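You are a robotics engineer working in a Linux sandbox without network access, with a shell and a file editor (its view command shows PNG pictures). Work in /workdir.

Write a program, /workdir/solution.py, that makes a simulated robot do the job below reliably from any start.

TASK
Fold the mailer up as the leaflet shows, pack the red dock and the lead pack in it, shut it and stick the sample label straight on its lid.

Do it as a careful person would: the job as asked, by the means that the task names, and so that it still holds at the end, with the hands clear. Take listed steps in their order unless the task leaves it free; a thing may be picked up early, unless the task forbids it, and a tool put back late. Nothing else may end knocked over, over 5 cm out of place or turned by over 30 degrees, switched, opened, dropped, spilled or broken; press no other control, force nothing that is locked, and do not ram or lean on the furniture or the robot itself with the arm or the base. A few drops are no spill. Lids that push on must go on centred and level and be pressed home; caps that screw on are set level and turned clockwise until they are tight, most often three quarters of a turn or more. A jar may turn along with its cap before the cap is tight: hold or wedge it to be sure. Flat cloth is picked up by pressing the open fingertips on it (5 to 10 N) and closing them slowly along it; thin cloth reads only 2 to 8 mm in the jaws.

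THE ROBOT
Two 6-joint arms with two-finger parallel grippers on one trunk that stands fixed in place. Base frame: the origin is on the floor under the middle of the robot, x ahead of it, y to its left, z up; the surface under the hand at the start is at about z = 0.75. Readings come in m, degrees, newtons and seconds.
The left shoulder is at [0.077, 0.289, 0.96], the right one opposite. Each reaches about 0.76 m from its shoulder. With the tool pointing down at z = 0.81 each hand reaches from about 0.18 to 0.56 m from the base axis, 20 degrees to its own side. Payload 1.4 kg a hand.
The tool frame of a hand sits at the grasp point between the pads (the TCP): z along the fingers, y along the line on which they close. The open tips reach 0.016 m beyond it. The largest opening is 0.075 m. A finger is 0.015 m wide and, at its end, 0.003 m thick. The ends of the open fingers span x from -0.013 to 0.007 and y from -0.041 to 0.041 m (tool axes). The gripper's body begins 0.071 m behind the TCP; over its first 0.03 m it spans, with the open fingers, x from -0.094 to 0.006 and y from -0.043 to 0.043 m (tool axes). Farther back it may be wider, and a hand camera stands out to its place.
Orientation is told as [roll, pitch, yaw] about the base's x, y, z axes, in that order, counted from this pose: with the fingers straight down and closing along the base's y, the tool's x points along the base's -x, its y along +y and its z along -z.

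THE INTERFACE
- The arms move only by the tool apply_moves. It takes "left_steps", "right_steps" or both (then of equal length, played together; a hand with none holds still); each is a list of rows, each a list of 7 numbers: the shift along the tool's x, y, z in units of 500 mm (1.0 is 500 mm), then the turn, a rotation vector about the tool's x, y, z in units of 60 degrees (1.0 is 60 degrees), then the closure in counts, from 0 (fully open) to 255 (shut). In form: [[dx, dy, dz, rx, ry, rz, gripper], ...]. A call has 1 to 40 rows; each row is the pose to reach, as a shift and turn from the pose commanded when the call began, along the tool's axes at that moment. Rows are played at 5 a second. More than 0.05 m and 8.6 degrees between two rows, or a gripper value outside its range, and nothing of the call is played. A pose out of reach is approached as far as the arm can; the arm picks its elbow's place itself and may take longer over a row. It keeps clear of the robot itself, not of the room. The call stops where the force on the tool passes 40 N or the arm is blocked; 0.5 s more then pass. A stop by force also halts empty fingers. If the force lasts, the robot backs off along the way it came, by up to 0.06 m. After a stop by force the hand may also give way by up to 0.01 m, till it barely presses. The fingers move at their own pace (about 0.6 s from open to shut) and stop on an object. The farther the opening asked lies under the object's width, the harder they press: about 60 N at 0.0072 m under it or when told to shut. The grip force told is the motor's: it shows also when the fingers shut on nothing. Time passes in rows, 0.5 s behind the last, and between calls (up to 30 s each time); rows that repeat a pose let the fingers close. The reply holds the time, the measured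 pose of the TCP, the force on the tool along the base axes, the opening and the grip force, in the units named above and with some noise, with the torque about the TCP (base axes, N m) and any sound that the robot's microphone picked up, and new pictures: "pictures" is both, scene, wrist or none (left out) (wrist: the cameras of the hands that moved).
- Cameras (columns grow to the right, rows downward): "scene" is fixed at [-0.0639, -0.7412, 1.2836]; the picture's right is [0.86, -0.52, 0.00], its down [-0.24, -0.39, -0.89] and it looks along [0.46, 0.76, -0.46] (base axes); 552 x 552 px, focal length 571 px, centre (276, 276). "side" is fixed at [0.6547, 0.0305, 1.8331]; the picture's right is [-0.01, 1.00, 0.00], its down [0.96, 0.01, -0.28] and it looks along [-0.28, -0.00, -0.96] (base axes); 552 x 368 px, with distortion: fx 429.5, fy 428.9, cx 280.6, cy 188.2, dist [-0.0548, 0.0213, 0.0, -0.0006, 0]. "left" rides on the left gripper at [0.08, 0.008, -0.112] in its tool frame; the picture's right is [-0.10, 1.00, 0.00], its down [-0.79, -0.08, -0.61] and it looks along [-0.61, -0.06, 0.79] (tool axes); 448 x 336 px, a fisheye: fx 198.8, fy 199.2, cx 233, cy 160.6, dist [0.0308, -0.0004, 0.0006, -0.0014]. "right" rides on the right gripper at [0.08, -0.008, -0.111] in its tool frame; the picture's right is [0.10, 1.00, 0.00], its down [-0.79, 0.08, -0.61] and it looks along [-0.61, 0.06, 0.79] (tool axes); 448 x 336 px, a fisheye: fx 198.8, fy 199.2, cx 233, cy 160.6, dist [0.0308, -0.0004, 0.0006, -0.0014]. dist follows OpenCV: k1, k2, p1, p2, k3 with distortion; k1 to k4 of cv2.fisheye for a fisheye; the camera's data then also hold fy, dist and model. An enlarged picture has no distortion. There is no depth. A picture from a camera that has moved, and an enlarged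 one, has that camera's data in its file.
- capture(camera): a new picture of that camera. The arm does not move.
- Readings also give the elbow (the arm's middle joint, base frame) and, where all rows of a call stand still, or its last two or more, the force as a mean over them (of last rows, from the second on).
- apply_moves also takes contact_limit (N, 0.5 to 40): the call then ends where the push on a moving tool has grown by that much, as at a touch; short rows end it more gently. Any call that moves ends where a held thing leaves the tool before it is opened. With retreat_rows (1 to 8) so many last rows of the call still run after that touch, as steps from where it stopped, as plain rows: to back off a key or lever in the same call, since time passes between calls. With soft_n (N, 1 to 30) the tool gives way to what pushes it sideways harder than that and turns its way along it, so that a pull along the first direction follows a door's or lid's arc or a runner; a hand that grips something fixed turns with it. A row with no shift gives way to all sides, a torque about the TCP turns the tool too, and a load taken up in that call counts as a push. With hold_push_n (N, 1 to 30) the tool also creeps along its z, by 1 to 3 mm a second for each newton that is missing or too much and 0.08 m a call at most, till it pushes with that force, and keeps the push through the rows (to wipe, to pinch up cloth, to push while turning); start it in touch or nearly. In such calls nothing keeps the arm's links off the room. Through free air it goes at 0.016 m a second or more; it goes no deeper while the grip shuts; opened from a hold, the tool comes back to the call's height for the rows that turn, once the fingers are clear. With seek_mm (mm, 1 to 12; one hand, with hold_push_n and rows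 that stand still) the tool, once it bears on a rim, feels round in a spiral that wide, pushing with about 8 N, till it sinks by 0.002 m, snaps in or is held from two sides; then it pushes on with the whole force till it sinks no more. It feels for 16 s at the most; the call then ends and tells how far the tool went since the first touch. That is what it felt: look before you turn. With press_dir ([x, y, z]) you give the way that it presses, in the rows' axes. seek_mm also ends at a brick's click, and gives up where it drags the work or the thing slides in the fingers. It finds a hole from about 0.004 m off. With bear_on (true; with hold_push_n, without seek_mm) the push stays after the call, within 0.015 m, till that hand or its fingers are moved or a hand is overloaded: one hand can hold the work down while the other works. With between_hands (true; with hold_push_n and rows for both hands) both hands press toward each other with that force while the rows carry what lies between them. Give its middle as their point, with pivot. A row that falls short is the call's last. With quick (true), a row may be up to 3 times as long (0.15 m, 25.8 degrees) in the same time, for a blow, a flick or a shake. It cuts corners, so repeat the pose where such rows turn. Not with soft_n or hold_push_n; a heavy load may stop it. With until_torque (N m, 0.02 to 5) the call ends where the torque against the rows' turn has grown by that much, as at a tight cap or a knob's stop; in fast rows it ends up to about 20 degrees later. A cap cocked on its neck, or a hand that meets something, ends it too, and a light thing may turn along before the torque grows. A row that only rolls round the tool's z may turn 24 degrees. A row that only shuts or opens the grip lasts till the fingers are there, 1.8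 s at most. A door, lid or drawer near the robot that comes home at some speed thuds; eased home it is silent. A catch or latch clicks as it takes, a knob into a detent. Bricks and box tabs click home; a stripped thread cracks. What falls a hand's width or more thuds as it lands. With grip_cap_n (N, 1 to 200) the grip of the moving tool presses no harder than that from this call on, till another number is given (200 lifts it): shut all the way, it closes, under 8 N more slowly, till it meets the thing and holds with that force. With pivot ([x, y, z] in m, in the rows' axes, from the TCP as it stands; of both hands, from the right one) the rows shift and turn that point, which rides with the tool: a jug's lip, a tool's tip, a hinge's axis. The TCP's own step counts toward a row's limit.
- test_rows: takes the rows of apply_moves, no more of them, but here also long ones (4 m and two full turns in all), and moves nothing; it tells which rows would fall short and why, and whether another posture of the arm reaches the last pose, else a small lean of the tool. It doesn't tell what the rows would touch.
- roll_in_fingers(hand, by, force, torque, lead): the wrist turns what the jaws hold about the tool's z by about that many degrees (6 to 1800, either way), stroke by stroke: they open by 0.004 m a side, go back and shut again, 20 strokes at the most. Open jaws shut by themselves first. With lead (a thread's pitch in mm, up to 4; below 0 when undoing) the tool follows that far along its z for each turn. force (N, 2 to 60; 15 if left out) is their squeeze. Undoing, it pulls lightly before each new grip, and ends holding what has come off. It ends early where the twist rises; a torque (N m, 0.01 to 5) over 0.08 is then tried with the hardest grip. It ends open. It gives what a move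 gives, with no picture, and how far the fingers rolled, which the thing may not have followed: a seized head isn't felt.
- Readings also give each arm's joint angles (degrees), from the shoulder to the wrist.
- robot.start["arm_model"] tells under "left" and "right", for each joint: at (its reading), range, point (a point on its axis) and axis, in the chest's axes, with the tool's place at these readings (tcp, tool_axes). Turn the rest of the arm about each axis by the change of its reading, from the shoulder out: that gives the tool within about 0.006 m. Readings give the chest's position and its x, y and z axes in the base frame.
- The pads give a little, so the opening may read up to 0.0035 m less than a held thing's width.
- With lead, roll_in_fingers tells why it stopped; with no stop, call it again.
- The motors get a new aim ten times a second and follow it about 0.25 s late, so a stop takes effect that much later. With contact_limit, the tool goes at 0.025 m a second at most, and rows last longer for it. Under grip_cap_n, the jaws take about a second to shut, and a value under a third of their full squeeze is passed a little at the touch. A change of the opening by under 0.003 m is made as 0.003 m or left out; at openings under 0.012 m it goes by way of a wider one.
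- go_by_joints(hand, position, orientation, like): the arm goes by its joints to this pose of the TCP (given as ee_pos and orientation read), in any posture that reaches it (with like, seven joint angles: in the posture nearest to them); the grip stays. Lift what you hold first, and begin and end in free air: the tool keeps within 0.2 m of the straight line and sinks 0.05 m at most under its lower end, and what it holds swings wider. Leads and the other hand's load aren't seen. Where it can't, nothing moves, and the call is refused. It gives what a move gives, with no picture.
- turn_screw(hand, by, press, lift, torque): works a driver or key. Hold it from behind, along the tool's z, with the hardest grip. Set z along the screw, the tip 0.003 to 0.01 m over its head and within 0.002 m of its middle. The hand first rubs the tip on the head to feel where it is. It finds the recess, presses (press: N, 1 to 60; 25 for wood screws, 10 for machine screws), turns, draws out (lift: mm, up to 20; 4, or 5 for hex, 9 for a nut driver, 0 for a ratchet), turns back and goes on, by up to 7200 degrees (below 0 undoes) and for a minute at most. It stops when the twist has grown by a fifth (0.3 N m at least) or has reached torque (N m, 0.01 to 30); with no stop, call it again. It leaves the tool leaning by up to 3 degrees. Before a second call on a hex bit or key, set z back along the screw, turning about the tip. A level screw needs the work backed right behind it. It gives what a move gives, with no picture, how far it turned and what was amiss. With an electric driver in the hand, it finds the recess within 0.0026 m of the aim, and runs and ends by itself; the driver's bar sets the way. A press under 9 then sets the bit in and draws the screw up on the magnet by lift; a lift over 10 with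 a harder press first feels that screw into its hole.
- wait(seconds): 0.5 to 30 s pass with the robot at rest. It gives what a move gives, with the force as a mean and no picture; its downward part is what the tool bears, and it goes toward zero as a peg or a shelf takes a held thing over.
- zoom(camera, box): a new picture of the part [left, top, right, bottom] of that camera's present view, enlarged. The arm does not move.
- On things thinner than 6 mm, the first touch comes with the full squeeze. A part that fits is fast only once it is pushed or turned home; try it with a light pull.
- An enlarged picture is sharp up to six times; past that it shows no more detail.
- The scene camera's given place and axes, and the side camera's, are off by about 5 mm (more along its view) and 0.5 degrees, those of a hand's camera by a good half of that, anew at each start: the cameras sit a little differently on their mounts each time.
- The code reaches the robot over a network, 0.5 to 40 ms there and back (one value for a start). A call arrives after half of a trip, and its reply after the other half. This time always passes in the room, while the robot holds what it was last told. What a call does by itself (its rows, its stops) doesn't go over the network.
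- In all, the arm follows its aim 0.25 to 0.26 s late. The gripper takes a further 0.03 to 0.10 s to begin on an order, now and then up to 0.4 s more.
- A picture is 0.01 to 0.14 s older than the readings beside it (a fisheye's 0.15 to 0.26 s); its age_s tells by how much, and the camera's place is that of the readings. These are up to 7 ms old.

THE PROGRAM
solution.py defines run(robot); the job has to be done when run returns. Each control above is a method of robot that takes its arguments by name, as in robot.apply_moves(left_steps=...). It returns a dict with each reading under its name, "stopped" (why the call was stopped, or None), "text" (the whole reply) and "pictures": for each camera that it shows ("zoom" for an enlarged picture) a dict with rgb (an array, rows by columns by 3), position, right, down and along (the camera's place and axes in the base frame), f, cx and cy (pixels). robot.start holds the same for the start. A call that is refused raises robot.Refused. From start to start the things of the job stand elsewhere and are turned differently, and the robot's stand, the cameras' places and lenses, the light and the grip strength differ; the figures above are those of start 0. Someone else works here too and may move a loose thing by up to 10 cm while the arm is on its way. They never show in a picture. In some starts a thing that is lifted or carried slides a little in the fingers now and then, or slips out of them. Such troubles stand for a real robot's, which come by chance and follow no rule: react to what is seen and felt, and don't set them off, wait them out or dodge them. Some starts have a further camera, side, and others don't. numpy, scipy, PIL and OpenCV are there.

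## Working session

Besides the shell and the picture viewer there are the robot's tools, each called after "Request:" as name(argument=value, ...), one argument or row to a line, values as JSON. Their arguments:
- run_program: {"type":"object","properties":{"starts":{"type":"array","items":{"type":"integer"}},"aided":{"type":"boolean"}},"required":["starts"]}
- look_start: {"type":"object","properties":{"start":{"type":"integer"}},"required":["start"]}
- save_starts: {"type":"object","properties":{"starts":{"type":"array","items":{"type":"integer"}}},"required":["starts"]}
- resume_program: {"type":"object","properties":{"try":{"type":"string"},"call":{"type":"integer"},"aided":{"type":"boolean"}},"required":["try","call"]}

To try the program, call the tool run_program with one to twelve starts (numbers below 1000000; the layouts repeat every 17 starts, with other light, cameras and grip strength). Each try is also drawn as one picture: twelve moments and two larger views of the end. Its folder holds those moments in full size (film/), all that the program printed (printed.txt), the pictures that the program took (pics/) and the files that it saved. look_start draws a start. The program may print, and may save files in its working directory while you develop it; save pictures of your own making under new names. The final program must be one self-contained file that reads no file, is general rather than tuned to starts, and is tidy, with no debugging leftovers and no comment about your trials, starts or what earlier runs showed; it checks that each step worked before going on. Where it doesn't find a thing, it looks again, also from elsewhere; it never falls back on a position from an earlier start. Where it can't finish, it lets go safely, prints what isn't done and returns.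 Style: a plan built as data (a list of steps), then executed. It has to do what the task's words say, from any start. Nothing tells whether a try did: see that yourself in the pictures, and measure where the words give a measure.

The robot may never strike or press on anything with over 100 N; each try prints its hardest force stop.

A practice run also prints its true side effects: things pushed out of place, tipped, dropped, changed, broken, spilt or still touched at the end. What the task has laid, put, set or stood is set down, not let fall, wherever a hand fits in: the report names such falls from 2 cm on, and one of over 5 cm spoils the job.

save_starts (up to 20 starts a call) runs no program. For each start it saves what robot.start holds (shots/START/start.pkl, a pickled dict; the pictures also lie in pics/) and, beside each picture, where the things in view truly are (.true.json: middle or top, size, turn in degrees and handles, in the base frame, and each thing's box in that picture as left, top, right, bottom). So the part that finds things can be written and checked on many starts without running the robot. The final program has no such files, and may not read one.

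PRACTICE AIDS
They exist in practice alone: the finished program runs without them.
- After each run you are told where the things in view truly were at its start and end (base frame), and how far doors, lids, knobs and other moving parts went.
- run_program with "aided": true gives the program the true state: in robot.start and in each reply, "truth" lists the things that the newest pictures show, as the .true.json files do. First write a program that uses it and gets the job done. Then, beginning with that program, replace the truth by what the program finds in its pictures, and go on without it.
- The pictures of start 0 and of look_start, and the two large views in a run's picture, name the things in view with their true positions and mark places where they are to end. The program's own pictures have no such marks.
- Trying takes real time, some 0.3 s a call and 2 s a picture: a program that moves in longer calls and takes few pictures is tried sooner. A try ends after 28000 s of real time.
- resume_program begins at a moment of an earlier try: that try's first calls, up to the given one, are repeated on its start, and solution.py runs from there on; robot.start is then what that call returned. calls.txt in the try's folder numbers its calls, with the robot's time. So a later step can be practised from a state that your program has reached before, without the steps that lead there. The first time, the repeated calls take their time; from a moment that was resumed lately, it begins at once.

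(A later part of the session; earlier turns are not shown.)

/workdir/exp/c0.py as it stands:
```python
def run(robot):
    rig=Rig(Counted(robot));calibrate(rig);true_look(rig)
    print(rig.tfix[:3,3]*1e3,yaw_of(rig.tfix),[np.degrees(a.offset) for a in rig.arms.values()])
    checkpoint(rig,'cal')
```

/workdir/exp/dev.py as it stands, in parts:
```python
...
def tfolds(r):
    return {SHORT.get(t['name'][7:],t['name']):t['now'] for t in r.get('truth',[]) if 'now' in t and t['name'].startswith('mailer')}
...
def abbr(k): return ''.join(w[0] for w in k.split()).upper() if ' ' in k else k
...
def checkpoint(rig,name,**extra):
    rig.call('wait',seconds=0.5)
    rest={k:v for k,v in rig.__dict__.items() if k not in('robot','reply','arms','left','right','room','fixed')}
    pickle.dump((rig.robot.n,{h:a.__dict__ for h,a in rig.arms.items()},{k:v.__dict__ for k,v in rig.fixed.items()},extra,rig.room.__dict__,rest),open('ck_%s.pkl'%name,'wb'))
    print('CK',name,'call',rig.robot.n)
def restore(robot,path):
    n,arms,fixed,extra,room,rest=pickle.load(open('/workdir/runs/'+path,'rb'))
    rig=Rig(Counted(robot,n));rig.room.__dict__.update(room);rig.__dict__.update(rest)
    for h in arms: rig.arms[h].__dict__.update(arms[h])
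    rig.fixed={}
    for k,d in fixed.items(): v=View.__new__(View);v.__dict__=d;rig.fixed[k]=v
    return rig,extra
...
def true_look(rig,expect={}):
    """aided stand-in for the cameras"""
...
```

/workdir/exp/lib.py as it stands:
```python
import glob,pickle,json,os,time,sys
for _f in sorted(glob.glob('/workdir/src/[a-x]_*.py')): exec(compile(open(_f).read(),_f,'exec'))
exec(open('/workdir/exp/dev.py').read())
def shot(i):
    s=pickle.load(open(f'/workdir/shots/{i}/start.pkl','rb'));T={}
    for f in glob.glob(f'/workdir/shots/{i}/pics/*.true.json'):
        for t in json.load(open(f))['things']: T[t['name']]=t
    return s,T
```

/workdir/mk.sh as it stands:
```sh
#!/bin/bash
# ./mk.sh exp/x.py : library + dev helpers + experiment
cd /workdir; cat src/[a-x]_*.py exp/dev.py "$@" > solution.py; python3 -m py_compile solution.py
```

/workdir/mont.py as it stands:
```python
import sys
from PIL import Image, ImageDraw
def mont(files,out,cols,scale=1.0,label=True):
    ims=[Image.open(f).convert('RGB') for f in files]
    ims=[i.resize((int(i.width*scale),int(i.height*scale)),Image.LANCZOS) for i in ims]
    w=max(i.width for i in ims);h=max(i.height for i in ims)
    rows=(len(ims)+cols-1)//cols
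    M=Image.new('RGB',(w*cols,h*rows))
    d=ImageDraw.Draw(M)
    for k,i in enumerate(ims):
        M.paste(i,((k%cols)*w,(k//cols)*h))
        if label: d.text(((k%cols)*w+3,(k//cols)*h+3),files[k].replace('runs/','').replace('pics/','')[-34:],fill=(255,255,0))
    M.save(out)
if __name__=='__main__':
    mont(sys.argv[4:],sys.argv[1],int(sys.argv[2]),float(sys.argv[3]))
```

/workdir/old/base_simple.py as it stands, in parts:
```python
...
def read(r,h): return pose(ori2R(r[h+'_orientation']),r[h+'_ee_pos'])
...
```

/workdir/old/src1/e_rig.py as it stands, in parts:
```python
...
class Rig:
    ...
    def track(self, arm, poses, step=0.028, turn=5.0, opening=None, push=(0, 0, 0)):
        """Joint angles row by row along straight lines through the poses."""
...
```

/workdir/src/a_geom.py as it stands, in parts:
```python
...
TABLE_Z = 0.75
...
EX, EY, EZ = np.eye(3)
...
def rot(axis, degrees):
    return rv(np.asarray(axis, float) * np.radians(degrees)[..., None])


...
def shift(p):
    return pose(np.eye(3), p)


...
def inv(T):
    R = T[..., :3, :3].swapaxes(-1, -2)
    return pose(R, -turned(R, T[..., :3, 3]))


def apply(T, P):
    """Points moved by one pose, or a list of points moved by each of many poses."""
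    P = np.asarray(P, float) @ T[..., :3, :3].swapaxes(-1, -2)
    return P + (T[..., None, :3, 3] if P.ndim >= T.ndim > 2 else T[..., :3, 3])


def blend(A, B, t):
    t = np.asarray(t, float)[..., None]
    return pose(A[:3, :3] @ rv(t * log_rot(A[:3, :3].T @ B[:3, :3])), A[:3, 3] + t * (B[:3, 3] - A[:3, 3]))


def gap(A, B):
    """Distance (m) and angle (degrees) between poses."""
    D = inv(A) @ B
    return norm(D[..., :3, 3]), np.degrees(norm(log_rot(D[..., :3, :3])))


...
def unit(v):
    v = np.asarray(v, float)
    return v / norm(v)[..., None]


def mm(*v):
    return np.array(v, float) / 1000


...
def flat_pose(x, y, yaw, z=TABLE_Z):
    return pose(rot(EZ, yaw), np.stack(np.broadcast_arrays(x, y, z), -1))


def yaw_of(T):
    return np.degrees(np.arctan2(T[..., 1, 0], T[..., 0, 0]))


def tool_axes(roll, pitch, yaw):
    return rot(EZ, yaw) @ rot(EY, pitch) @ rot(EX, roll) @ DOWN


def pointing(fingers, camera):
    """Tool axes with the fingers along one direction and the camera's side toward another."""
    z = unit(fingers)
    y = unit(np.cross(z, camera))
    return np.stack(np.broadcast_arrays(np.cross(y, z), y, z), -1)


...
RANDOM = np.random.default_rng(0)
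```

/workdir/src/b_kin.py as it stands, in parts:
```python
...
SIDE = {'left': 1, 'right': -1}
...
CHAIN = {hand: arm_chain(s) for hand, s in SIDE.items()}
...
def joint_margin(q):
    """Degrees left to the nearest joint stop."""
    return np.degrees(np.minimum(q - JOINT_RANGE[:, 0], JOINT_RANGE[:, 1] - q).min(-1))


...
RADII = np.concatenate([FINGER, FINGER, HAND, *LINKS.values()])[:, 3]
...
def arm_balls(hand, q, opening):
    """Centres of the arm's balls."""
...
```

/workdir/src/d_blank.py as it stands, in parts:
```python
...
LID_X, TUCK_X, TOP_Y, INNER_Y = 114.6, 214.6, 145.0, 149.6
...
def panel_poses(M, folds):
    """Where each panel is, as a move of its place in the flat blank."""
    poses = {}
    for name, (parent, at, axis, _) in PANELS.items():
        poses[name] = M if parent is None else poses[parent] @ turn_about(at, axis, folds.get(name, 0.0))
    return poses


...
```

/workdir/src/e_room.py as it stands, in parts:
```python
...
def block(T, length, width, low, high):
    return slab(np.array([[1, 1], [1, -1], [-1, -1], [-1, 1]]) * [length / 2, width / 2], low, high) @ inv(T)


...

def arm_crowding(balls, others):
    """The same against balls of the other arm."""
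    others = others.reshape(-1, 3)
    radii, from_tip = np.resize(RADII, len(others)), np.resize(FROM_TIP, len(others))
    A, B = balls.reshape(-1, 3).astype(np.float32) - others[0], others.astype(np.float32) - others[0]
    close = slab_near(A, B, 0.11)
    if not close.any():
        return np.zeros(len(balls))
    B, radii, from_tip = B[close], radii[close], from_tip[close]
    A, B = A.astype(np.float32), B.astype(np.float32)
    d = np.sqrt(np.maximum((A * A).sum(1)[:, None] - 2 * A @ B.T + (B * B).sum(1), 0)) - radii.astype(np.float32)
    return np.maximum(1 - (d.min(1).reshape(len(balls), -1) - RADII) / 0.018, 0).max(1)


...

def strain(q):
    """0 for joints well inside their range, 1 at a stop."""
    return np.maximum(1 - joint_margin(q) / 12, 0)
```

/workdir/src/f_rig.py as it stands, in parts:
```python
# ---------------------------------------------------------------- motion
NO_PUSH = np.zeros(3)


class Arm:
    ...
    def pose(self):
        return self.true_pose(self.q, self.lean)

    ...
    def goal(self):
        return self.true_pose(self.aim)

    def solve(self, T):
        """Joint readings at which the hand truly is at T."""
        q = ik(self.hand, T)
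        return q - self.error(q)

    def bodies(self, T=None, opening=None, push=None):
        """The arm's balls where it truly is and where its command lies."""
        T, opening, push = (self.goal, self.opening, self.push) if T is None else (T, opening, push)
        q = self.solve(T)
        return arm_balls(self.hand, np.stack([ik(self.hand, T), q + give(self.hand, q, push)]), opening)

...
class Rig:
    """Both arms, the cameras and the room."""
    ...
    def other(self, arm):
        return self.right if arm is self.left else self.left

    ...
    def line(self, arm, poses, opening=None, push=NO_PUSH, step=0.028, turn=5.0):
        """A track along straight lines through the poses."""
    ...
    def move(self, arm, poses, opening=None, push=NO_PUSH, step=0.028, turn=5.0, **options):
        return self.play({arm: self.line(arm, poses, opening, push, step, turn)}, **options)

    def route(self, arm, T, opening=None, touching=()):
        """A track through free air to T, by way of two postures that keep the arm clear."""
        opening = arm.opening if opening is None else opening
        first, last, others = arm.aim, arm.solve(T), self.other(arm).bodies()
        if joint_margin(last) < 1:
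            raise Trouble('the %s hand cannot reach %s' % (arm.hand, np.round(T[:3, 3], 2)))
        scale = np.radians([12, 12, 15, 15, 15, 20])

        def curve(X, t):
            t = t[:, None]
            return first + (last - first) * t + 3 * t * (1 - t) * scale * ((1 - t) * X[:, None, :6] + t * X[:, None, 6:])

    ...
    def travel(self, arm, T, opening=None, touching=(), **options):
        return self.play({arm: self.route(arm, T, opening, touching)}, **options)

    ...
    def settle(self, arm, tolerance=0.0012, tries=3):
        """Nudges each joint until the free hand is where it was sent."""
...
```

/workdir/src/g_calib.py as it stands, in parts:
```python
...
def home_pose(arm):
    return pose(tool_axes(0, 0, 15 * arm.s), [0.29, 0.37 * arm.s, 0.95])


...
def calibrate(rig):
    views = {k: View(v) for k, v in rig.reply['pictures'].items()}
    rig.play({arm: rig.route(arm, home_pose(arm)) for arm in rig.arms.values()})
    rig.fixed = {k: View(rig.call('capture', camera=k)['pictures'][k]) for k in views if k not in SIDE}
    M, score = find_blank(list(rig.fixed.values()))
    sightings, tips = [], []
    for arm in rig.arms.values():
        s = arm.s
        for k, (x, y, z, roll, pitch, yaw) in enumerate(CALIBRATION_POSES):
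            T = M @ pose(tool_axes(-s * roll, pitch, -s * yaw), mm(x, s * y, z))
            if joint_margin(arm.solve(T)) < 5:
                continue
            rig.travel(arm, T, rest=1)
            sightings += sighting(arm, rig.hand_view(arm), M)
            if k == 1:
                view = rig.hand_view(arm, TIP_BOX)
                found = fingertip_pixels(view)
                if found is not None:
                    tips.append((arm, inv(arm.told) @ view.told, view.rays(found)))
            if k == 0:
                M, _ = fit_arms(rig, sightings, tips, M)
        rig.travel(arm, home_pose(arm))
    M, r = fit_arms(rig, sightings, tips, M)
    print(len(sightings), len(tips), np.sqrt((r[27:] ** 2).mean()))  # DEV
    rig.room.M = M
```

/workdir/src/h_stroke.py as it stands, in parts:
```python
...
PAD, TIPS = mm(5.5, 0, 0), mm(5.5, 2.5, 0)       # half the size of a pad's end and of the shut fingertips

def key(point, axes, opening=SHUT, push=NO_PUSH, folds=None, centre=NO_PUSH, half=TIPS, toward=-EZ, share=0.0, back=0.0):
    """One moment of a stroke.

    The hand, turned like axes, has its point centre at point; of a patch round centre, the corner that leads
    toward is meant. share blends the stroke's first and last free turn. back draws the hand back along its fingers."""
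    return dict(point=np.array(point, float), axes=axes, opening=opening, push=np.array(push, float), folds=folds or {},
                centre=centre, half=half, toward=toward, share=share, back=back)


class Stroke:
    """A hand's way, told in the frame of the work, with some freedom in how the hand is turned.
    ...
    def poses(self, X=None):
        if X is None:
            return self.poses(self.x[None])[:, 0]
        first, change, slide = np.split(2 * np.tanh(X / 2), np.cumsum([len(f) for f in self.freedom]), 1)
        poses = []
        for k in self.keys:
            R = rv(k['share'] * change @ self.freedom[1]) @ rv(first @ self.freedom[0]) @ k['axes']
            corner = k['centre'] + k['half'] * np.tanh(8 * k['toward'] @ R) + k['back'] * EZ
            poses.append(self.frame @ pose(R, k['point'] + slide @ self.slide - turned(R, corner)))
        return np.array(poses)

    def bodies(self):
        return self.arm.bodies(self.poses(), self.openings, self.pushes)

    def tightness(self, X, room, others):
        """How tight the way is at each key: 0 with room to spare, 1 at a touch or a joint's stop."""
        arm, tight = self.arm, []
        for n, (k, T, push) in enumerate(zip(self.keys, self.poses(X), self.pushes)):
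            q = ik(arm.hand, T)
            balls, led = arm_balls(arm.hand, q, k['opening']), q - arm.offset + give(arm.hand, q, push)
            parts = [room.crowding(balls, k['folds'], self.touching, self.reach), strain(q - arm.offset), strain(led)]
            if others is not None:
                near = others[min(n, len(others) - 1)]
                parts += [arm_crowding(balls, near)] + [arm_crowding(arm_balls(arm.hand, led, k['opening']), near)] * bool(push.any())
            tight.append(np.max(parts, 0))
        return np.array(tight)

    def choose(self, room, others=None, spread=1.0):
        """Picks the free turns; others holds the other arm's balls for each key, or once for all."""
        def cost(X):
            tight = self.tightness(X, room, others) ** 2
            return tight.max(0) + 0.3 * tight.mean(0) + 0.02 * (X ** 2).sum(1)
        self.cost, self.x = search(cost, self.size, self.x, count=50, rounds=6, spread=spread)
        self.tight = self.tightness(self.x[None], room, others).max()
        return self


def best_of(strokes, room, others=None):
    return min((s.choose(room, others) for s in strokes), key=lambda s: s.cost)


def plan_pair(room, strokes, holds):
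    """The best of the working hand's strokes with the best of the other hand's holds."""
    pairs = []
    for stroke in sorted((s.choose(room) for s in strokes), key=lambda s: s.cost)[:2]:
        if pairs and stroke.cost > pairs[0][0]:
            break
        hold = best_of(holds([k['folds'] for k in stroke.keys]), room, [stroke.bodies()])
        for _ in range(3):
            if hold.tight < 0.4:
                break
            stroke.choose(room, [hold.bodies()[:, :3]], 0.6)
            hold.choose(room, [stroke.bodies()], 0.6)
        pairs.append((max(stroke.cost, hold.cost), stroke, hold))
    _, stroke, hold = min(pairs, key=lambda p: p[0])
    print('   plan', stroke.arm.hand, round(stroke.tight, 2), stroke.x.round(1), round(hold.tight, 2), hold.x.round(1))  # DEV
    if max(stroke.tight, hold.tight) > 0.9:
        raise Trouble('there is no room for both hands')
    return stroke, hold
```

Request:
run_program(
  starts=[9],
  aided=true,
)

```text
start 9: the program ran to its end; ended at 34 s after 23 calls; force stops 0; side effects: none; picture: runs/024_start9/film.png
truly, at the start (base frame, m): mailer middle [0.413, 0.03, 0.751], turned -87.0 degrees; red dock middle [0.404, -0.253, 0.779], turned 143.0 degrees; mailer inside top [0.417, 0.03, 0.752], turned -87.0 degrees; lead pack middle [0.344, -0.325, 0.765], turned 137.0 degrees; sample label middle [0.396, 0.39, 0.825], turned -60.0 degrees; mailer right inner wall middle [0.423, -0.15, 0.751], turned to -0.1 degrees (shut 90.0, open 0.0); sample tray middle [0.375, -0.288, 0.757], turned 140.0 degrees; mailer right wall top middle [0.421, -0.117, 0.751], turned to -0.1 degrees (shut 90.0, open 0.0); mailer right front ear middle [0.337, -0.075, 0.751], turned to 0.0 degrees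 (shut 90.0, open 0.0); mailer right outer wall middle [0.419, -0.083, 0.751], turned to 0.1 degrees (shut 90.0, open 0.0); mailer left front ear middle [0.327, 0.127, 0.751], turned to 0.0 degrees (shut 90.0, open 0.0); mailer front wall middle [0.331, 0.026, 0.751], turned to 0.0 degrees (shut 90.0, open 0.0); mailer right back ear middle [0.5, -0.066, 0.751], turned to -0.0 degrees (shut 90.0, open 0.0); mailer left outer wall middle [0.407, 0.143, 0.751], turned to 0.0 degrees (shut 90.0, open 0.0); mailer left wall top middle [0.406, 0.177, 0.751], turned to -0.0 degrees (shut 90.0, open 0.0); mailer left inner wall middle [0.404, 0.211, 0.751], turned to -0.0 degrees (shut 90.0, open 0.0)
truly, at the end (base frame, m): mailer middle [0.413, 0.03, 0.751], turned -87.0 degrees; red dock middle [0.404, -0.253, 0.779], turned 143.0 degrees; mailer inside top [0.417, 0.03, 0.752], turned -87.0 degrees; lead pack middle [0.344, -0.325, 0.765], turned 137.0 degrees; sample label middle [0.396, 0.39, 0.825], turned -60.0 degrees; label feeder middle [0.434, 0.411, 0.787], turned -60.0 degrees; sample tray middle [0.375, -0.288, 0.757], turned 140.0 degrees; mailer left inner wall middle [0.404, 0.211, 0.751], turned to -0.0 degrees (shut 90.0, open 0.0); mailer left wall top middle [0.406, 0.177, 0.751], turned to -0.0 degrees (shut 90.0, open 0.0); mailer left front ear middle [0.327, 0.127, 0.751], turned to 0.0 degrees (shut 90.0, open 0.0); mailer right inner wall middle [0.423, -0.15, 0.751], turned to -0.1 degrees (shut 90.0, open 0.0); mailer left outer wall middle [0.407, 0.143, 0.751], turned to 0.0 degrees (shut 90.0, open 0.0); mailer right wall top middle [0.421, -0.117, 0.751], turned to -0.1 degrees (shut 90.0, open 0.0); mailer right front ear middle [0.337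, -0.075, 0.751], turned to 0.0 degrees (shut 90.0, open 0.0); mailer left back ear middle [0.489, 0.135, 0.751], turned to -0.0 degrees (shut 90.0, open 0.0); mailer right outer wall middle [0.419, -0.083, 0.751], turned to 0.1 degrees (shut 90.0, open 0.0)
truly, parts that move: mailer right inner wall turns from 90 (shut) to 0 (open) degrees: -0.1 at the start, -0.1 to -0.1 on the way, -0.1 at the end; mailer right wall top turns from 90 (shut) to 0 (open) degrees: -0.1 at the start, -0.1 to -0.1 on the way, -0.1 at the end; mailer right front ear turns from 90 (shut) to 0 (open) degrees: 0 at the start, 0 to 0 on the way, 0 at the end; mailer right outer wall turns from 90 (shut) to 0 (open) degrees: 0.1 at the start, 0.1 to 0.1 on the way, 0.1 at the end; mailer left front ear turns from 90 (shut) to 0 (open) degrees: 0 at the start, 0 to 0 on the way, 0 at the end; mailer front wall turns from 90 (shut) to 0 (open) degrees: 0 at the start, 0 to 0 on the way, 0 at the end; mailer right back ear turns from 90 (shut) to 0 (open) degrees: -0 at the start, -0 to -0 on the way, -0 at the end; mailer left outer wall turns from 90 (shut) to 0 (open) degrees: 0 at the start, 0 to 0 on the way, 0 at the end
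7 1 1.1456582012518497
    M [416.  27.] 2.7
[ 2.86  -3.038  0.   ] -0.24951236619325465 [array([ 0.799, -1.854,  0.405, -2.368,  0.192,  0.078]), array([ 0.287, -1.939,  0.984, -2.209,  0.328, -2.01 ])]
CK cal call 23
```

```bash
cd /workdir && cat runs/024_start9/calls.txt | cut -c1-90 && python3 mont.py v/a.png 4 0.6 $(ls runs/024_start9/pics/*.png | tail -n +5)
```

```text
1 2.9 s apply_moves
2 2.9 s capture
3 2.9 s capture
4 6.9 s apply_moves
5 6.9 s capture
6 6.9 s zoom
7 9.5 s apply_moves
8 9.5 s capture
9 12.7 s apply_moves
10 12.7 s capture
11 15.7 s apply_moves
12 15.7 s capture
13 18.7 s apply_moves
14 22.8 s apply_moves
15 22.8 s capture
16 26.0 s apply_moves
17 26.0 s capture
18 29.0 s apply_moves
19 29.0 s capture
20 32.4 s apply_moves
21 33.1 s capture
22 33.1 s capture
23 34.1 s wait
```

View /workdir/v/a.png

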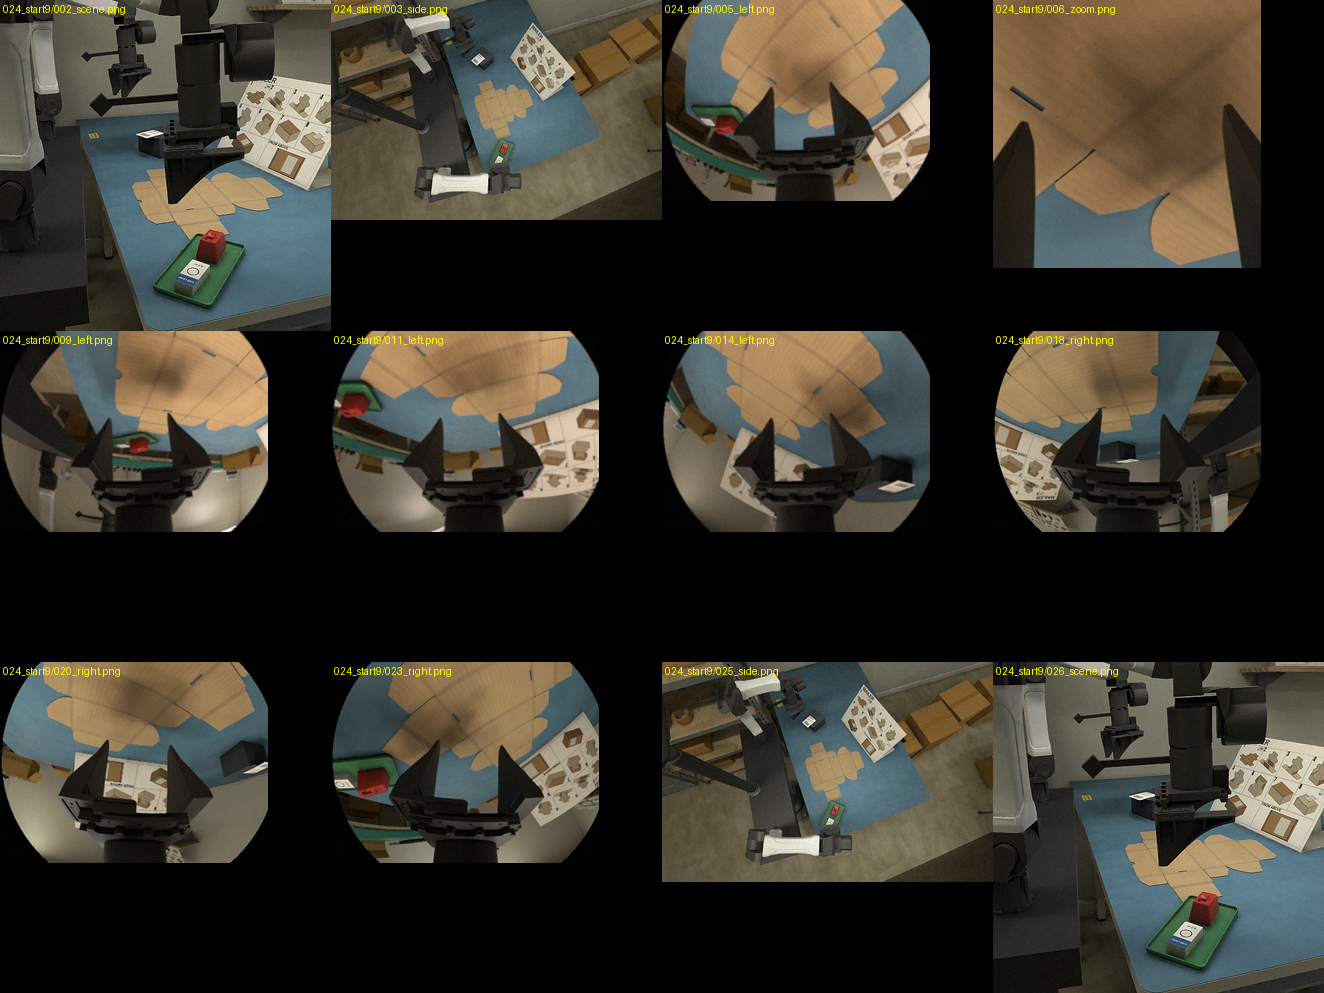

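```bash
cd /workdir && python3 - <<'E'
p='src/g_calib.py';s=open(p).read()
s=s.replace('''            T = M @ pose(tool_axes(-s * roll, pitch, -s * yaw), mm(x, s * y, z))
            if joint_margin(arm.solve(T)) < 5:
                continue
''','''            T = arm.within_reach(M @ pose(tool_axes(-s * roll, pitch, -s * yaw), mm(x, s * y, z)))
            if T is None:
                continue
''').replace("if k == 1:\n                view","if k and not any(seen[0] is arm for seen in tips):\n                view")
open(p,'w').write(s)
p='src/f_rig.py';s=open(p).read()
s=s.replace('''    def bodies(self, T=None''','''    def within_reach(self, T, margin=8):
        """T, leaned about the fingertips no more than the arm needs, or None."""
        leaned = pose(LEANS @ T[:3, :3], T[:3, 3])
        fine = joint_margin(self.solve(leaned)) > margin
        return leaned[fine.argmax()] if fine.any() else None

    def bodies(self, T=None''').replace('''NO_PUSH = np.zeros(3)
''','''NO_PUSH = np.zeros(3)
LEANS = rot(unit(RANDOM.standard_normal((1500, 3))), np.linspace(0, 45, 1500))
''')
open(p,'w').write(s)
p='src/h_stroke.py';s=open(p).read()
s=s.replace("strain(q - arm.offset), strain(led)]","strain(q - arm.offset), strain(led),\n                     1 - (T[:, :3, 2] @ self.frame[:3, :3] @ k['toward']) / 0.15]")
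s=s.replace('''    def bodies(self):
        return self.arm.bodies''','''    def track(self, rig, first, last=None, offset=NO_PUSH, step=0.006, turn=4.0):
        part = slice(first, last)
        return rig.line(self.arm, shift(offset) @ self.poses()[part], self.openings[part], self.pushes[part], step, turn)

    def play(self, rig, first, last=None, offset=NO_PUSH, step=0.006, turn=4.0, **options):
        return rig.play({self.arm: self.track(rig, first, last, offset, step, turn)}, **options)

    def begin(self, rig):
        rig.travel(self.arm, self.poses()[0], self.openings[0])

    def bodies(self):
        return self.arm.bodies''')
s+='''
'''
open(p,'w').write(s)
E
cat > src/i_fold.py <<'E'
# ---------------------------------------------------------------- folding
HOLD_N, SCOOP_GAP = 14.0, 0.05
ANY_WAY = [(28, 0, 0), (0, 28, 0), (0, 0, 55)]


def spot(panel, point, folds):
    """A point of a panel, and the panel's axes, in the mailer's frame."""
    T = panel_poses(np.eye(4), folds)[panel]
    return apply(T, point), T[:3, :3]


def at_ease(arm, frame, point):
    """Axes, in that frame, of a hand that points down and a little away from its shoulder."""
    outward = unit((apply(frame, point) - CHAIN[arm.hand][0][0]) * [1, 1, 0]) @ frame[:3, :3]
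    return pointing(0.3 * outward - EZ, -outward)


def holding(arm, M, centre=(0, 0), play=(15, 25)):
    """Shut fingertips that press the mailer's floor on the bench, for a list of the mailer's states."""
    point = mm(*centre, 1.6)
    axes = at_ease(arm, M, point)

    def strokes(states):
        keys = [key(point, axes, back=0.06), key(point, axes, back=0.008)]
        keys += [key(point, axes, push=-HOLD_N * EZ, folds=folds) for folds in [{}] + states[len(states) // 3::2] + states[-2:]]
        return [Stroke(arm, M, keys, (ANY_WAY, ()), ('bench',), [mm(play[0], 0, 0), mm(0, play[1], 0)])]
    return strokes


def take_hold(rig, hold):
    hold.begin(rig)
    hold.play(rig, 1, 3, step=0.012)


def let_go(rig, hold):
    rig.move(hold.arm, hold.poses()[[1, 0]], step=0.015)


def scooping(arm, room, panel, edge, inward, moments, touching, slide=()):
    """One pad slides on the bench against a flat panel's edge and carries it up; the other finger is over the card.

    Each moment gives folds, how far the edge has climbed the pad, the push along the card and the share of the free turn."""
    along, strokes = np.cross(EZ, inward), []
    for s in (1, -1):
        axes = pointing(np.tan(np.radians(4)) * inward - EZ, s * along)
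        pad = dict(axes=axes, opening=SCOOP_GAP, centre=-np.sign(axes[:, 1] @ inward) * SCOOP_GAP / 2 * EY, half=PAD)
        foot = edge * [1, 1, 0]
        keys = [key(foot - 0.007 * inward, back=0.04, **pad), key(foot - 0.007 * inward + 0.007 * EZ, **pad),
                key(foot - 0.007 * inward, push=-2 * EZ, **pad), key(foot, push=7 * inward - 2 * EZ, **pad)]
        for folds, climb, push, share in moments:
            point = spot(panel, foot, {**room.folds, **folds})[0]
            keys.append(key(point - climb * EZ, push=push, folds=folds, share=share, **pad))
        keys.append(key(point - climb * EZ - 0.03 * inward + 0.03 * EZ, share=share, folds=moments[-3][0], **pad))
        strokes.append(Stroke(arm, room.M, keys, ([15 * inward], [22 * inward, 14 * along, 10 * EZ]), ('bench',) + touching, slide, 0.04))
    return strokes


def scoop(rig, strokes, holds):
    """Plans and plays a scoop with the other hand holding the floor."""
    stroke, hold = plan_pair(rig.room, strokes, holds)
    arm = stroke.arm
    take_hold(rig, hold)
    stroke.begin(rig)
    stroke.play(rig, 1, 2, step=0.012)
    rig.settle(arm)
    stroke.play(rig, 2, 4, step=0.003)
    offset = arm.pose[:3, 3] - arm.goal[:3, 3]
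    print('   offset', (offset @ rig.room.M[:3, :3] * 1e3).round(1))  # DEV
    for k in range(4, len(stroke.keys)):
        stroke.play(rig, k, k + 1, offset, step=0.004 if k < 8 else 0.008)
        print('    ', k, ((arm.pose[:3, 3] - arm.goal[:3, 3]) @ rig.room.M[:3, :3] * 1e3).round(1), {abbr(n): round(tfolds(rig.reply).get(n, -1)) for n in WATCH})  # DEV
    rig.move(arm, shift(0.03 * EZ) @ arm.goal)
    let_go(rig, hold)


def along_card(angle, inward, push, up=1.2):
    a = np.radians(angle)
    return push * (np.cos(a) * inward - np.sin(a) * EZ) + up * EZ


def raise_front(rig, hand, peak=112):
    arm, room = rig.arms[hand], rig.room
    moments = [({'front': a}, climb / 1000, along_card(a, EX, push, up), share) for a, climb, push, up, share in [
        (6, 0, 7, 1, 0), (14, 0, 7, 1.5, 0), (25, 0, 6, 1.5, 0.1), (40, 1, 4, 1, 0.3), (55, 4, 1, 0, 0.5), (72, 7, 0, 0, 0.7), (90, 10, 0, 0, 0.9), (peak, 9, 0, 0, 1)]]
    strokes = scooping(arm, room, 'front', mm(-LID_X, arm.s * 35, 0), EX, moments, ('front',), [mm(0, 8, 0)])
    scoop(rig, strokes, holding(rig.other(arm), room.M, (10, -arm.s * 5)))


def raise_back(rig, hand, peak=105):
    arm, room = rig.arms[hand], rig.room
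    inward, wing = unit([-0.94, -arm.s * 0.34, 0]), 'wing ' + hand
    moments = [({'back': a, 'lid': b}, climb / 1000, along_card(a + b / 2, inward, push, up), share) for a, b, climb, push, up, share in [
        (2, 1, 0, 6, 0.5, 0), (5, 3, 0, 6, 0.8, 0), (10, 7, 0, 5, 1, 0.1), (18, 13, 1, 4, 1, 0.2), (30, 17, 4, 3, 0.5, 0.4), (45, 17, 8, 0, 0, 0.6),
        (65, 17, 14, 0, 0, 0.8), (85, 17, 14, 0, 0, 0.9), (peak, 17, 10, 0, 0, 1)]]
    strokes = scooping(arm, room, wing, mm(203.5, arm.s * 90, 0), inward, moments, (wing, 'lid'))
    scoop(rig, strokes, holding(rig.other(arm), room.M, (-20, 0), (12, 15)))


E
cat >> exp/dev.py <<'E'
WATCH=[]
def true_things(rig,start=9):
    """dev: obstacles of a start from the saved truth"""
    import json,glob
    T={}
    for f in glob.glob('/workdir/shots/%d/pics/*.true.json'%start):
        for t in json.load(open(f))['things']: T[t['name']]=t
    for n,m in(('red dock','dock'),('lead pack','pack'),('sample tray','tray'),('sample label','label')):
        t=T[n];rig.room.things[m]=block(flat_pose(*t['centre'][:2],t['yaw']),*t['size'][:2],0,t['foot_top_z'][1]-TABLE_Z)
E
cat > /tmp/t.py <<'E'
exec(open('exp/lib.py').read())
s,T=shot(9)
class R: start=s
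rig=Rig(R)
def scoop(rig,strokes,holds):
    t=time.time()
    try: plan_pair(rig.room,strokes,holds)
    except Trouble as e: pass
for M in[(0.416,0.027,3),(0.37,0,0),(0.35,0,0),(0.37,0,-20),(0.37,0,20)]:
  rig.room.M=flat_pose(*M);print(M)
  for h in SIDE:
    t=time.time();rig.room.folds={};raise_back(rig,h);rig.room.folds={'back':88};raise_front(rig,h)
print(time.time()-t)
E
python3 /tmp/t.py; ./mk.sh exp/c0.py
```

```text
(0.416, 0.027, 3)
   plan left 0.54 [4.  1.3 0.1 0.5] 0.0 [ 0.1 -1.5  0.2 -0.6 -0.5]
   plan left 0.0 [-0.  -0.  -0.5  0.  -0. ] 0.94 [ 3.9  0.6 -0.9 -0.3 -2.9]
   plan right 1.46 [-2.6 -0.6 -0.4  1.7] 0.0 [ 0.  -1.5 -0.2 -0.4  0.1]
   plan right 0.06 [ 2.  -0.1 -0.3 -0.1 -0.8] 0.53 [-0.9 -0.7 -0.8  0.1  2.6]
(0.37, 0, 0)
   plan left 0.04 [ 1.7  0.7 -0.1 -0.3] 0.11 [-0.6 -1.6  1.   0.2 -1.3]
   plan left 0.07 [-1.9  0.1 -0.3  0.1  0.8] 0.55 [ 1.  -0.6  0.8 -0.2 -2.6]
   plan right 0.05 [-1.7 -0.8  0.2 -0.2] 0.06 [ 0.1 -1.8 -0.8 -0.   0.2]
   plan right 0.06 [ 2.1  0.  -0.2 -0.3 -0.6] 0.53 [-0.8 -0.7 -0.8  0.   3.3]
(0.35, 0, 0)
   plan left 0.0 [ 1.2  0.9 -0.2 -0. ] 0.33 [-0.4 -1.7  1.5 -0.5  2. ]
   plan left 0.0 [-0.1 -0.  -0.4 -0.1  0.1] 0.92 [ 4.5  0.6 -1.   0.  -2.8]
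   plan right 0.02 [-1.2 -0.9 -0.3  0.4] 0.1 [ 0.3 -1.5 -1.4 -1.5 -0.6]
   plan right 0.06 [ 1.8  0.1 -0.2 -0.1 -0.4] 0.53 [-1.1 -0.6 -0.8 -0.2  2.9]
(0.37, 0, -20)
   plan left 2.05 [ 3.6  1.4 -0.1  0.6] 0.0 [ 0.1 -1.5  0.8 -0.3  1. ]
   plan left 0.03 [-1.5 -0.3  0.   0.2  0.6] 0.35 [ 0.5 -0.5  0.5  0.2 -1.9]
   plan right 0.01 [-1.  -1.1 -0.1 -0.1] 0.0 [ 0.5 -1.5 -0.9 -0.8  1.6]
   plan right 0.02 [ 1.3  0.   0.   0.1 -0.4] 0.69 [-0.8 -1.  -1.2  0.4  3.2]
(0.37, 0, 20)
   plan left 0.04 [ 1.3  0.9 -0.1  0.2] 0.14 [ 0.  -1.4  0.2 -1.3 -1.3]
   plan left 0.0 [ 0.  -0.  -0.1  0.  -0. ] 0.84 [ 4.3  0.1 -0.6  0.3 -3.9]
   plan right 2.07 [-3.4  0.4  0.8  0.2] 0.02 [-0.2 -1.5 -0.6 -0.1 -0.5]
   plan right 0.01 [ 1.2  0.2 -0.1  0.  -0.4] 0.48 [-0.8 -0.5 -0.4  0.2  2.5]
36.57156682014465
```

```bash
cd /workdir && cat > /tmp/p.py <<'E'
exec(open('exp/lib.py').read())
s,T=shot(9)
class R: start=s
rig=Rig(R)
def scoop(rig,strokes,holds):
    try: plan_pair(rig.room,strokes,holds)
    except Trouble as e: pass
rig.room.M=flat_pose(0.37,0,0);rig.room.folds={'back':88}
import cProfile,pstats
cProfile.run("raise_front(rig,'right')",'/tmp/prof');pstats.Stats('/tmp/prof').sort_stats('tottime').print_stats(12)
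E
python3 /tmp/p.py | cut -c1-150 | tail -22; uptime; python3 -c "import numpy,scipy;print(numpy.__version__,scipy.__version__)"; which gcc cc
```

```text
Sun Jan  3 15:39:33 2027    /tmp/prof

         830672 function calls (828947 primitive calls) in 17.299 seconds

   Ordered by: internal time
   List reduced from 199 to 12 due to restriction <12>

   ncalls  tottime  percall  cumtime  percall filename:lineno(function)
     1106   13.827    0.013   15.411    0.014 /workdir/src/e_room.py:51(arm_crowding)
    17792    1.554    0.000    1.554    0.000 {method 'reduce' of 'numpy.ufunc' objects}
      735    0.275    0.000    0.390    0.001 /workdir/src/e_room.py:19(slab_distances)
    15694    0.159    0.000    0.182    0.000 /workdir/src/a_geom.py:18(rv)
     9089    0.128    0.000    0.134    0.000 /workdir/src/a_geom.py:56(apply)
      735    0.116    0.000    0.861    0.001 /workdir/src/e_room.py:32(crowding)
    23795    0.112    0.000    0.117    0.000 /workdir/src/a_geom.py:32(turned)
    21555    0.094    0.000    0.194    0.000 /workdir/src/a_geom.py:36(pose)
      749    0.081    0.000    0.239    0.000 /workdir/src/b_kin.py:36(ik)
       63    0.072    0.001   17.269    0.274 /workdir/src/h_stroke.py:52(tightness)
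     1295    0.063    0.000    0.421    0.000 /workdir/src/b_kin.py:94(arm_balls)
     2044    0.060    0.000    0.292    0.000 /workdir/src/b_kin.py:23(link_moves)


 15:39:33 up  1:53,  0 users,  load average: 1.85, 1.20, 0.52
2.3.5 1.16.1which: no gcc in (/usr/local/sbin:/usr/local/bin:/usr/sbin:/usr/bin:/sbin:/bin)
which: no cc in (/usr/local/sbin:/usr/local/bin:/usr/sbin:/usr/bin:/sbin:/bin)
```

```bash
cd /workdir && python3 - <<'E'
p='src/e_room.py';s=open(p).read()
i=s.index('def arm_crowding');j=s.index('def strain')
s=s[:i]+'''class Sweep:
    """The space that an arm takes up, as a grid of distances."""
    CELL, FAR = 0.008, 0.07

    def __init__(self, balls):
        balls = np.c_[balls.reshape(-1, 3), np.resize(RADII, balls.size // 3)]
        balls = balls[np.unique(np.round(balls / [0.004, 0.004, 0.004, 0.001]), axis=0, return_index=True)[1]]
        self.corner = balls[:, :3].min(0) - 0.13
        self.grid = np.full(np.ceil((balls[:, :3].max(0) + 0.13 - self.corner) / self.CELL).astype(int), self.FAR, np.float32)
        for *centre, radius in balls:
            at, n = (centre - self.corner) / self.CELL, (radius + self.FAR) / self.CELL
            window = tuple(slice(int(c - n) + 1, int(c + n) + 1) for c in at)
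            x, y, z = (np.float32((np.arange(w.start, w.stop) - c) * self.CELL) ** 2 for w, c in zip(window, at))
            np.minimum(self.grid[window], np.sqrt(x[:, None, None] + y[:, None] + z) - np.float32(radius), out=self.grid[window])

    def crowding(self, balls):
        d = map_coordinates(self.grid, np.moveaxis((balls - self.corner) / self.CELL, -1, 0), order=1, cval=self.FAR)
        return np.maximum(1 - (d - RADII).min(-1) / 0.018, 0)


'''+s[j:]
open(p,'w').write(s)
p='src/f_rig.py';s=open(p).read()
s=s.replace("self.other(arm).bodies()","Sweep(self.other(arm).bodies())").replace("arm_crowding(balls, others)","others.crowding(balls)")
open(p,'w').write(s)
p='src/h_stroke.py';s=open(p).read()
s=s.replace('''                near = others[min(n, len(others) - 1)]
                parts += [arm_crowding(balls, near)] + [arm_crowding(arm_balls(arm.hand, led, k['opening']), near)] * bool(push.any())
''','''                parts.append(others.crowding(balls))
                if push.any():
                    parts.append(others.crowding(arm_balls(arm.hand, led, k['opening'])))
''').replace("for n, (k, T, push) in enumerate(zip(self.keys, self.poses(X), self.pushes)):","for k, T, push in zip(self.keys, self.poses(X), self.pushes):")
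s=s.replace("[stroke.bodies()]","Sweep(stroke.bodies())").replace("[hold.bodies()[:, :3]]","Sweep(hold.bodies())")
s=s.replace('''Picks the free turns; others holds the other arm's balls for each key, or once for all.''',"Picks the free turns that leave the most room; others is the other arm's sweep.")
open(p,'w').write(s)
E
python3 /tmp/p.py | cut -c1-150 | tail -22
```

```text
Sun Jan  3 15:40:07 2027    /tmp/prof

         887425 function calls (885770 primitive calls) in 4.009 seconds

   Ordered by: internal time
   List reduced from 223 to 12 due to restriction <12>

   ncalls  tottime  percall  cumtime  percall filename:lineno(function)
      735    0.448    0.001    0.632    0.001 /workdir/src/e_room.py:19(slab_distances)
        7    0.411    0.059    0.609    0.087 /workdir/src/e_room.py:55(__init__)
      924    0.331    0.000    0.331    0.000 {built-in method scipy.ndimage._nd_image.geometric_transform}
    15512    0.231    0.000    0.269    0.000 /workdir/src/a_geom.py:18(rv)
      735    0.194    0.000    1.458    0.002 /workdir/src/e_room.py:32(crowding)
     7815    0.189    0.000    0.197    0.000 /workdir/src/a_geom.py:56(apply)
    23613    0.176    0.000    0.184    0.000 /workdir/src/a_geom.py:32(turned)
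     9889    0.167    0.000    0.167    0.000 {method 'reduce' of 'numpy.ufunc' objects}
    21373    0.147    0.000    0.307    0.000 /workdir/src/a_geom.py:36(pose)
      749    0.122    0.000    0.353    0.000 /workdir/src/b_kin.py:36(ik)
    32400    0.122    0.000    0.148    0.000 /workdir/src/e_room.py:63(<genexpr>)
     1862    0.090    0.000    0.374    0.000 /workdir/src/b_kin.py:23(link_moves)
```

Request:
run_program(
  starts=[9],
  aided=true,
)

```text
start 9: the program ran to its end; ended at 49 s after 38 calls; force stops 0; side effects: none; picture: runs/025_start9/film.png
truly, at the start (base frame, m): mailer middle [0.413, 0.03, 0.751], turned -87.0 degrees; red dock middle [0.404, -0.253, 0.779], turned 143.0 degrees; mailer inside top [0.417, 0.03, 0.752], turned -87.0 degrees; lead pack middle [0.344, -0.325, 0.765], turned 137.0 degrees; sample label middle [0.396, 0.39, 0.825], turned -60.0 degrees; mailer right inner wall middle [0.423, -0.15, 0.751], turned to -0.1 degrees (shut 90.0, open 0.0); sample tray middle [0.375, -0.288, 0.757], turned 140.0 degrees; mailer right wall top middle [0.421, -0.117, 0.751], turned to -0.1 degrees (shut 90.0, open 0.0); mailer right front ear middle [0.337, -0.075, 0.751], turned to 0.0 degrees (shut 90.0, open 0.0); mailer right outer wall middle [0.419, -0.083, 0.751], turned to 0.1 degrees (shut 90.0, open 0.0); mailer left front ear middle [0.327, 0.127, 0.751], turned to 0.0 degrees (shut 90.0, open 0.0); mailer front wall middle [0.331, 0.026, 0.751], turned to 0.0 degrees (shut 90.0, open 0.0); mailer right back ear middle [0.5, -0.066, 0.751], turned to -0.0 degrees (shut 90.0, open 0.0); mailer left outer wall middle [0.407, 0.143, 0.751], turned to 0.0 degrees (shut 90.0, open 0.0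); mailer left wall top middle [0.406, 0.177, 0.751], turned to -0.0 degrees (shut 90.0, open 0.0); mailer left inner wall middle [0.404, 0.211, 0.751], turned to -0.0 degrees (shut 90.0, open 0.0)
truly, at the end (base frame, m): mailer middle [0.413, 0.03, 0.751], turned -87.0 degrees; red dock middle [0.404, -0.253, 0.779], turned 143.0 degrees; mailer inside top [0.417, 0.03, 0.752], turned -87.0 degrees; lead pack middle [0.344, -0.325, 0.765], turned 137.0 degrees; sample label middle [0.396, 0.39, 0.825], turned -60.0 degrees; label feeder middle [0.434, 0.411, 0.787], turned -60.0 degrees; sample tray middle [0.375, -0.288, 0.757], turned 140.0 degrees; mailer left inner wall middle [0.404, 0.211, 0.751], turned to -0.0 degrees (shut 90.0, open 0.0); mailer left wall top middle [0.406, 0.177, 0.751], turned to -0.0 degrees (shut 90.0, open 0.0); mailer left front ear middle [0.327, 0.127, 0.751], turned to 0.0 degrees (shut 90.0, open 0.0); mailer left outer wall middle [0.407, 0.143, 0.751], turned to 0.0 degrees (shut 90.0, open 0.0); mailer right inner wall middle [0.423, -0.15, 0.751], turned to -0.1 degrees (shut 90.0, open 0.0); mailer right wall top middle [0.421, -0.117, 0.751], turned to -0.1 degrees (shut 90.0, open 0.0); mailer right front ear middle [0.337, -0.075, 0.751], turned to 0.0 degrees (shut 90.0, open 0.0); mailer left back ear middle [0.489, 0.135, 0.751], turned to -0.0 degrees (shut 90.0, open 0.0); mailer right outer wall middle [0.419, -0.083, 0.751], turned to 0.1 degrees (shut 90.0, open 0.0)
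truly, parts that move: mailer right inner wall turns from 90 (shut) to 0 (open) degrees: -0.1 at the start, -0.1 to -0.1 on the way, -0.1 at the end; mailer right wall top turns from 90 (shut) to 0 (open) degrees: -0.1 at the start, -0.1 to -0.1 on the way, -0.1 at the end; mailer right front ear turns from 90 (shut) to 0 (open) degrees: 0 at the start, 0 to 0 on the way, 0 at the end; mailer right outer wall turns from 90 (shut) to 0 (open) degrees: 0.1 at the start, 0.1 to 0.1 on the way, 0.1 at the end; mailer left front ear turns from 90 (shut) to 0 (open) degrees: 0 at the start, 0 to 0 on the way, 0 at the end; mailer front wall turns from 90 (shut) to 0 (open) degrees: 0 at the start, 0 to 0 on the way, 0 at the end; mailer right back ear turns from 90 (shut) to 0 (open) degrees: -0 at the start, -0 to -0 on the way, -0 at the end; mailer left outer wall turns from 90 (shut) to 0 (open) degrees: 0 at the start, 0 to 0 on the way, 0 at the end
12 2 1.581466670033616
    M [418.  29.] 2.7
[ 4.952 -1.587  0.   ] -0.2052399822424847 [array([ 0.409, -1.95 ,  1.027, -3.23 , -0.013, -0.147]), array([ 0.01 , -2.231,  1.33 , -2.762,  0.131, -1.637])]
CK cal call 38
```

```bash
cd /workdir && python3 - <<'E'
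p='src/h_stroke.py';s=open(p).read()
s=s.replace("toward=-EZ, share=0.0, back=0.0):","toward=-EZ, share=0.0, back=0.0,\n        moved=np.eye(4)):").replace("share=share, back=back)","share=share, back=back, moved=moved)")
s=s.replace("poses.append(self.frame @ pose(R,","poses.append(self.frame @ k['moved'] @ pose(R,")
s=s.replace('''back draws the hand back along its fingers."""''','''back draws the hand back along its fingers.
    moved then carries the whole pose along."""''')
open(p,'w').write(s)
p='src/i_fold.py';s=open(p).read()
s=s.replace('''def scooping(''','''def shove(rig, target):
    """Slides the mailer over the bench with two fingertips pressed on its floor."""
    room, strokes = rig.room, []
    way = [blend(np.eye(4), inv(room.M) @ target, t) for t in np.linspace(0, 1, 4)]
    for arm in rig.arms.values():
        for turn in (-80, -40, 0, 40, 80):
            axes = pointing(-EZ, rot(EZ, turn) @ at_ease(arm, room.M, NO_PUSH)[:, 0])
            tips = dict(point=mm(0, 0, 1.6), axes=axes, opening=0.056, half=PAD)
            keys = [key(back=0.06, **tips), key(back=0.008, **tips)] + [key(push=-12 * EZ, moved=T, **tips) for T in way]
            strokes.append(Stroke(arm, room.M, keys, ([20 * axes[:, 1]], ()), ('bench',), [mm(6, 0, 0), mm(0, 15, 0)]))
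    stroke = best_of(strokes, room)
    arm = stroke.arm
    take_hold(rig, stroke)
    pressed = arm.pose
    stroke.play(rig, 3, step=0.008, turn=2.5)
    slid = arm.pose @ inv(pressed) @ room.M
    room.M = flat_pose(*slid[:2, 3], yaw_of(slid))
    rig.move(arm, [arm.goal @ shift(-back * EZ) for back in (0.008, 0.06)], step=0.015)


def scooping(''')
open(p,'w').write(s)
E
cat > exp/f1.py <<'E'
def home(rig):
    for a in rig.arms.values():
        if gap(a.goal,home_pose(a))[0]>0.01: rig.travel(a,home_pose(a))
def run(robot):
    rig,X=restore(robot,'025_start9/ck_cal.pkl');true_things(rig)
    shove(rig,flat_pose(0.37,0.06,8));print(rig.room.M[:2,3],yaw_of(rig.room.M));home(rig);true_look(rig)
    checkpoint(rig,'moved')
    WATCH[:]=['back','lid','wing left']
    raise_back(rig,'left');home(rig);true_look(rig,{'back':77})
    checkpoint(rig,'back')
    WATCH[:]=['front']
    raise_front(rig,'left');home(rig);true_look(rig,{'front':85})
    checkpoint(rig,'front')
E
./mk.sh exp/f1.py; time python3 dry.py 025_start9/ck_cal.pkl
```

```text
dry ok, t=97 
real	0m7.070s
user	0m12.681s
sys	0m0.235s
```

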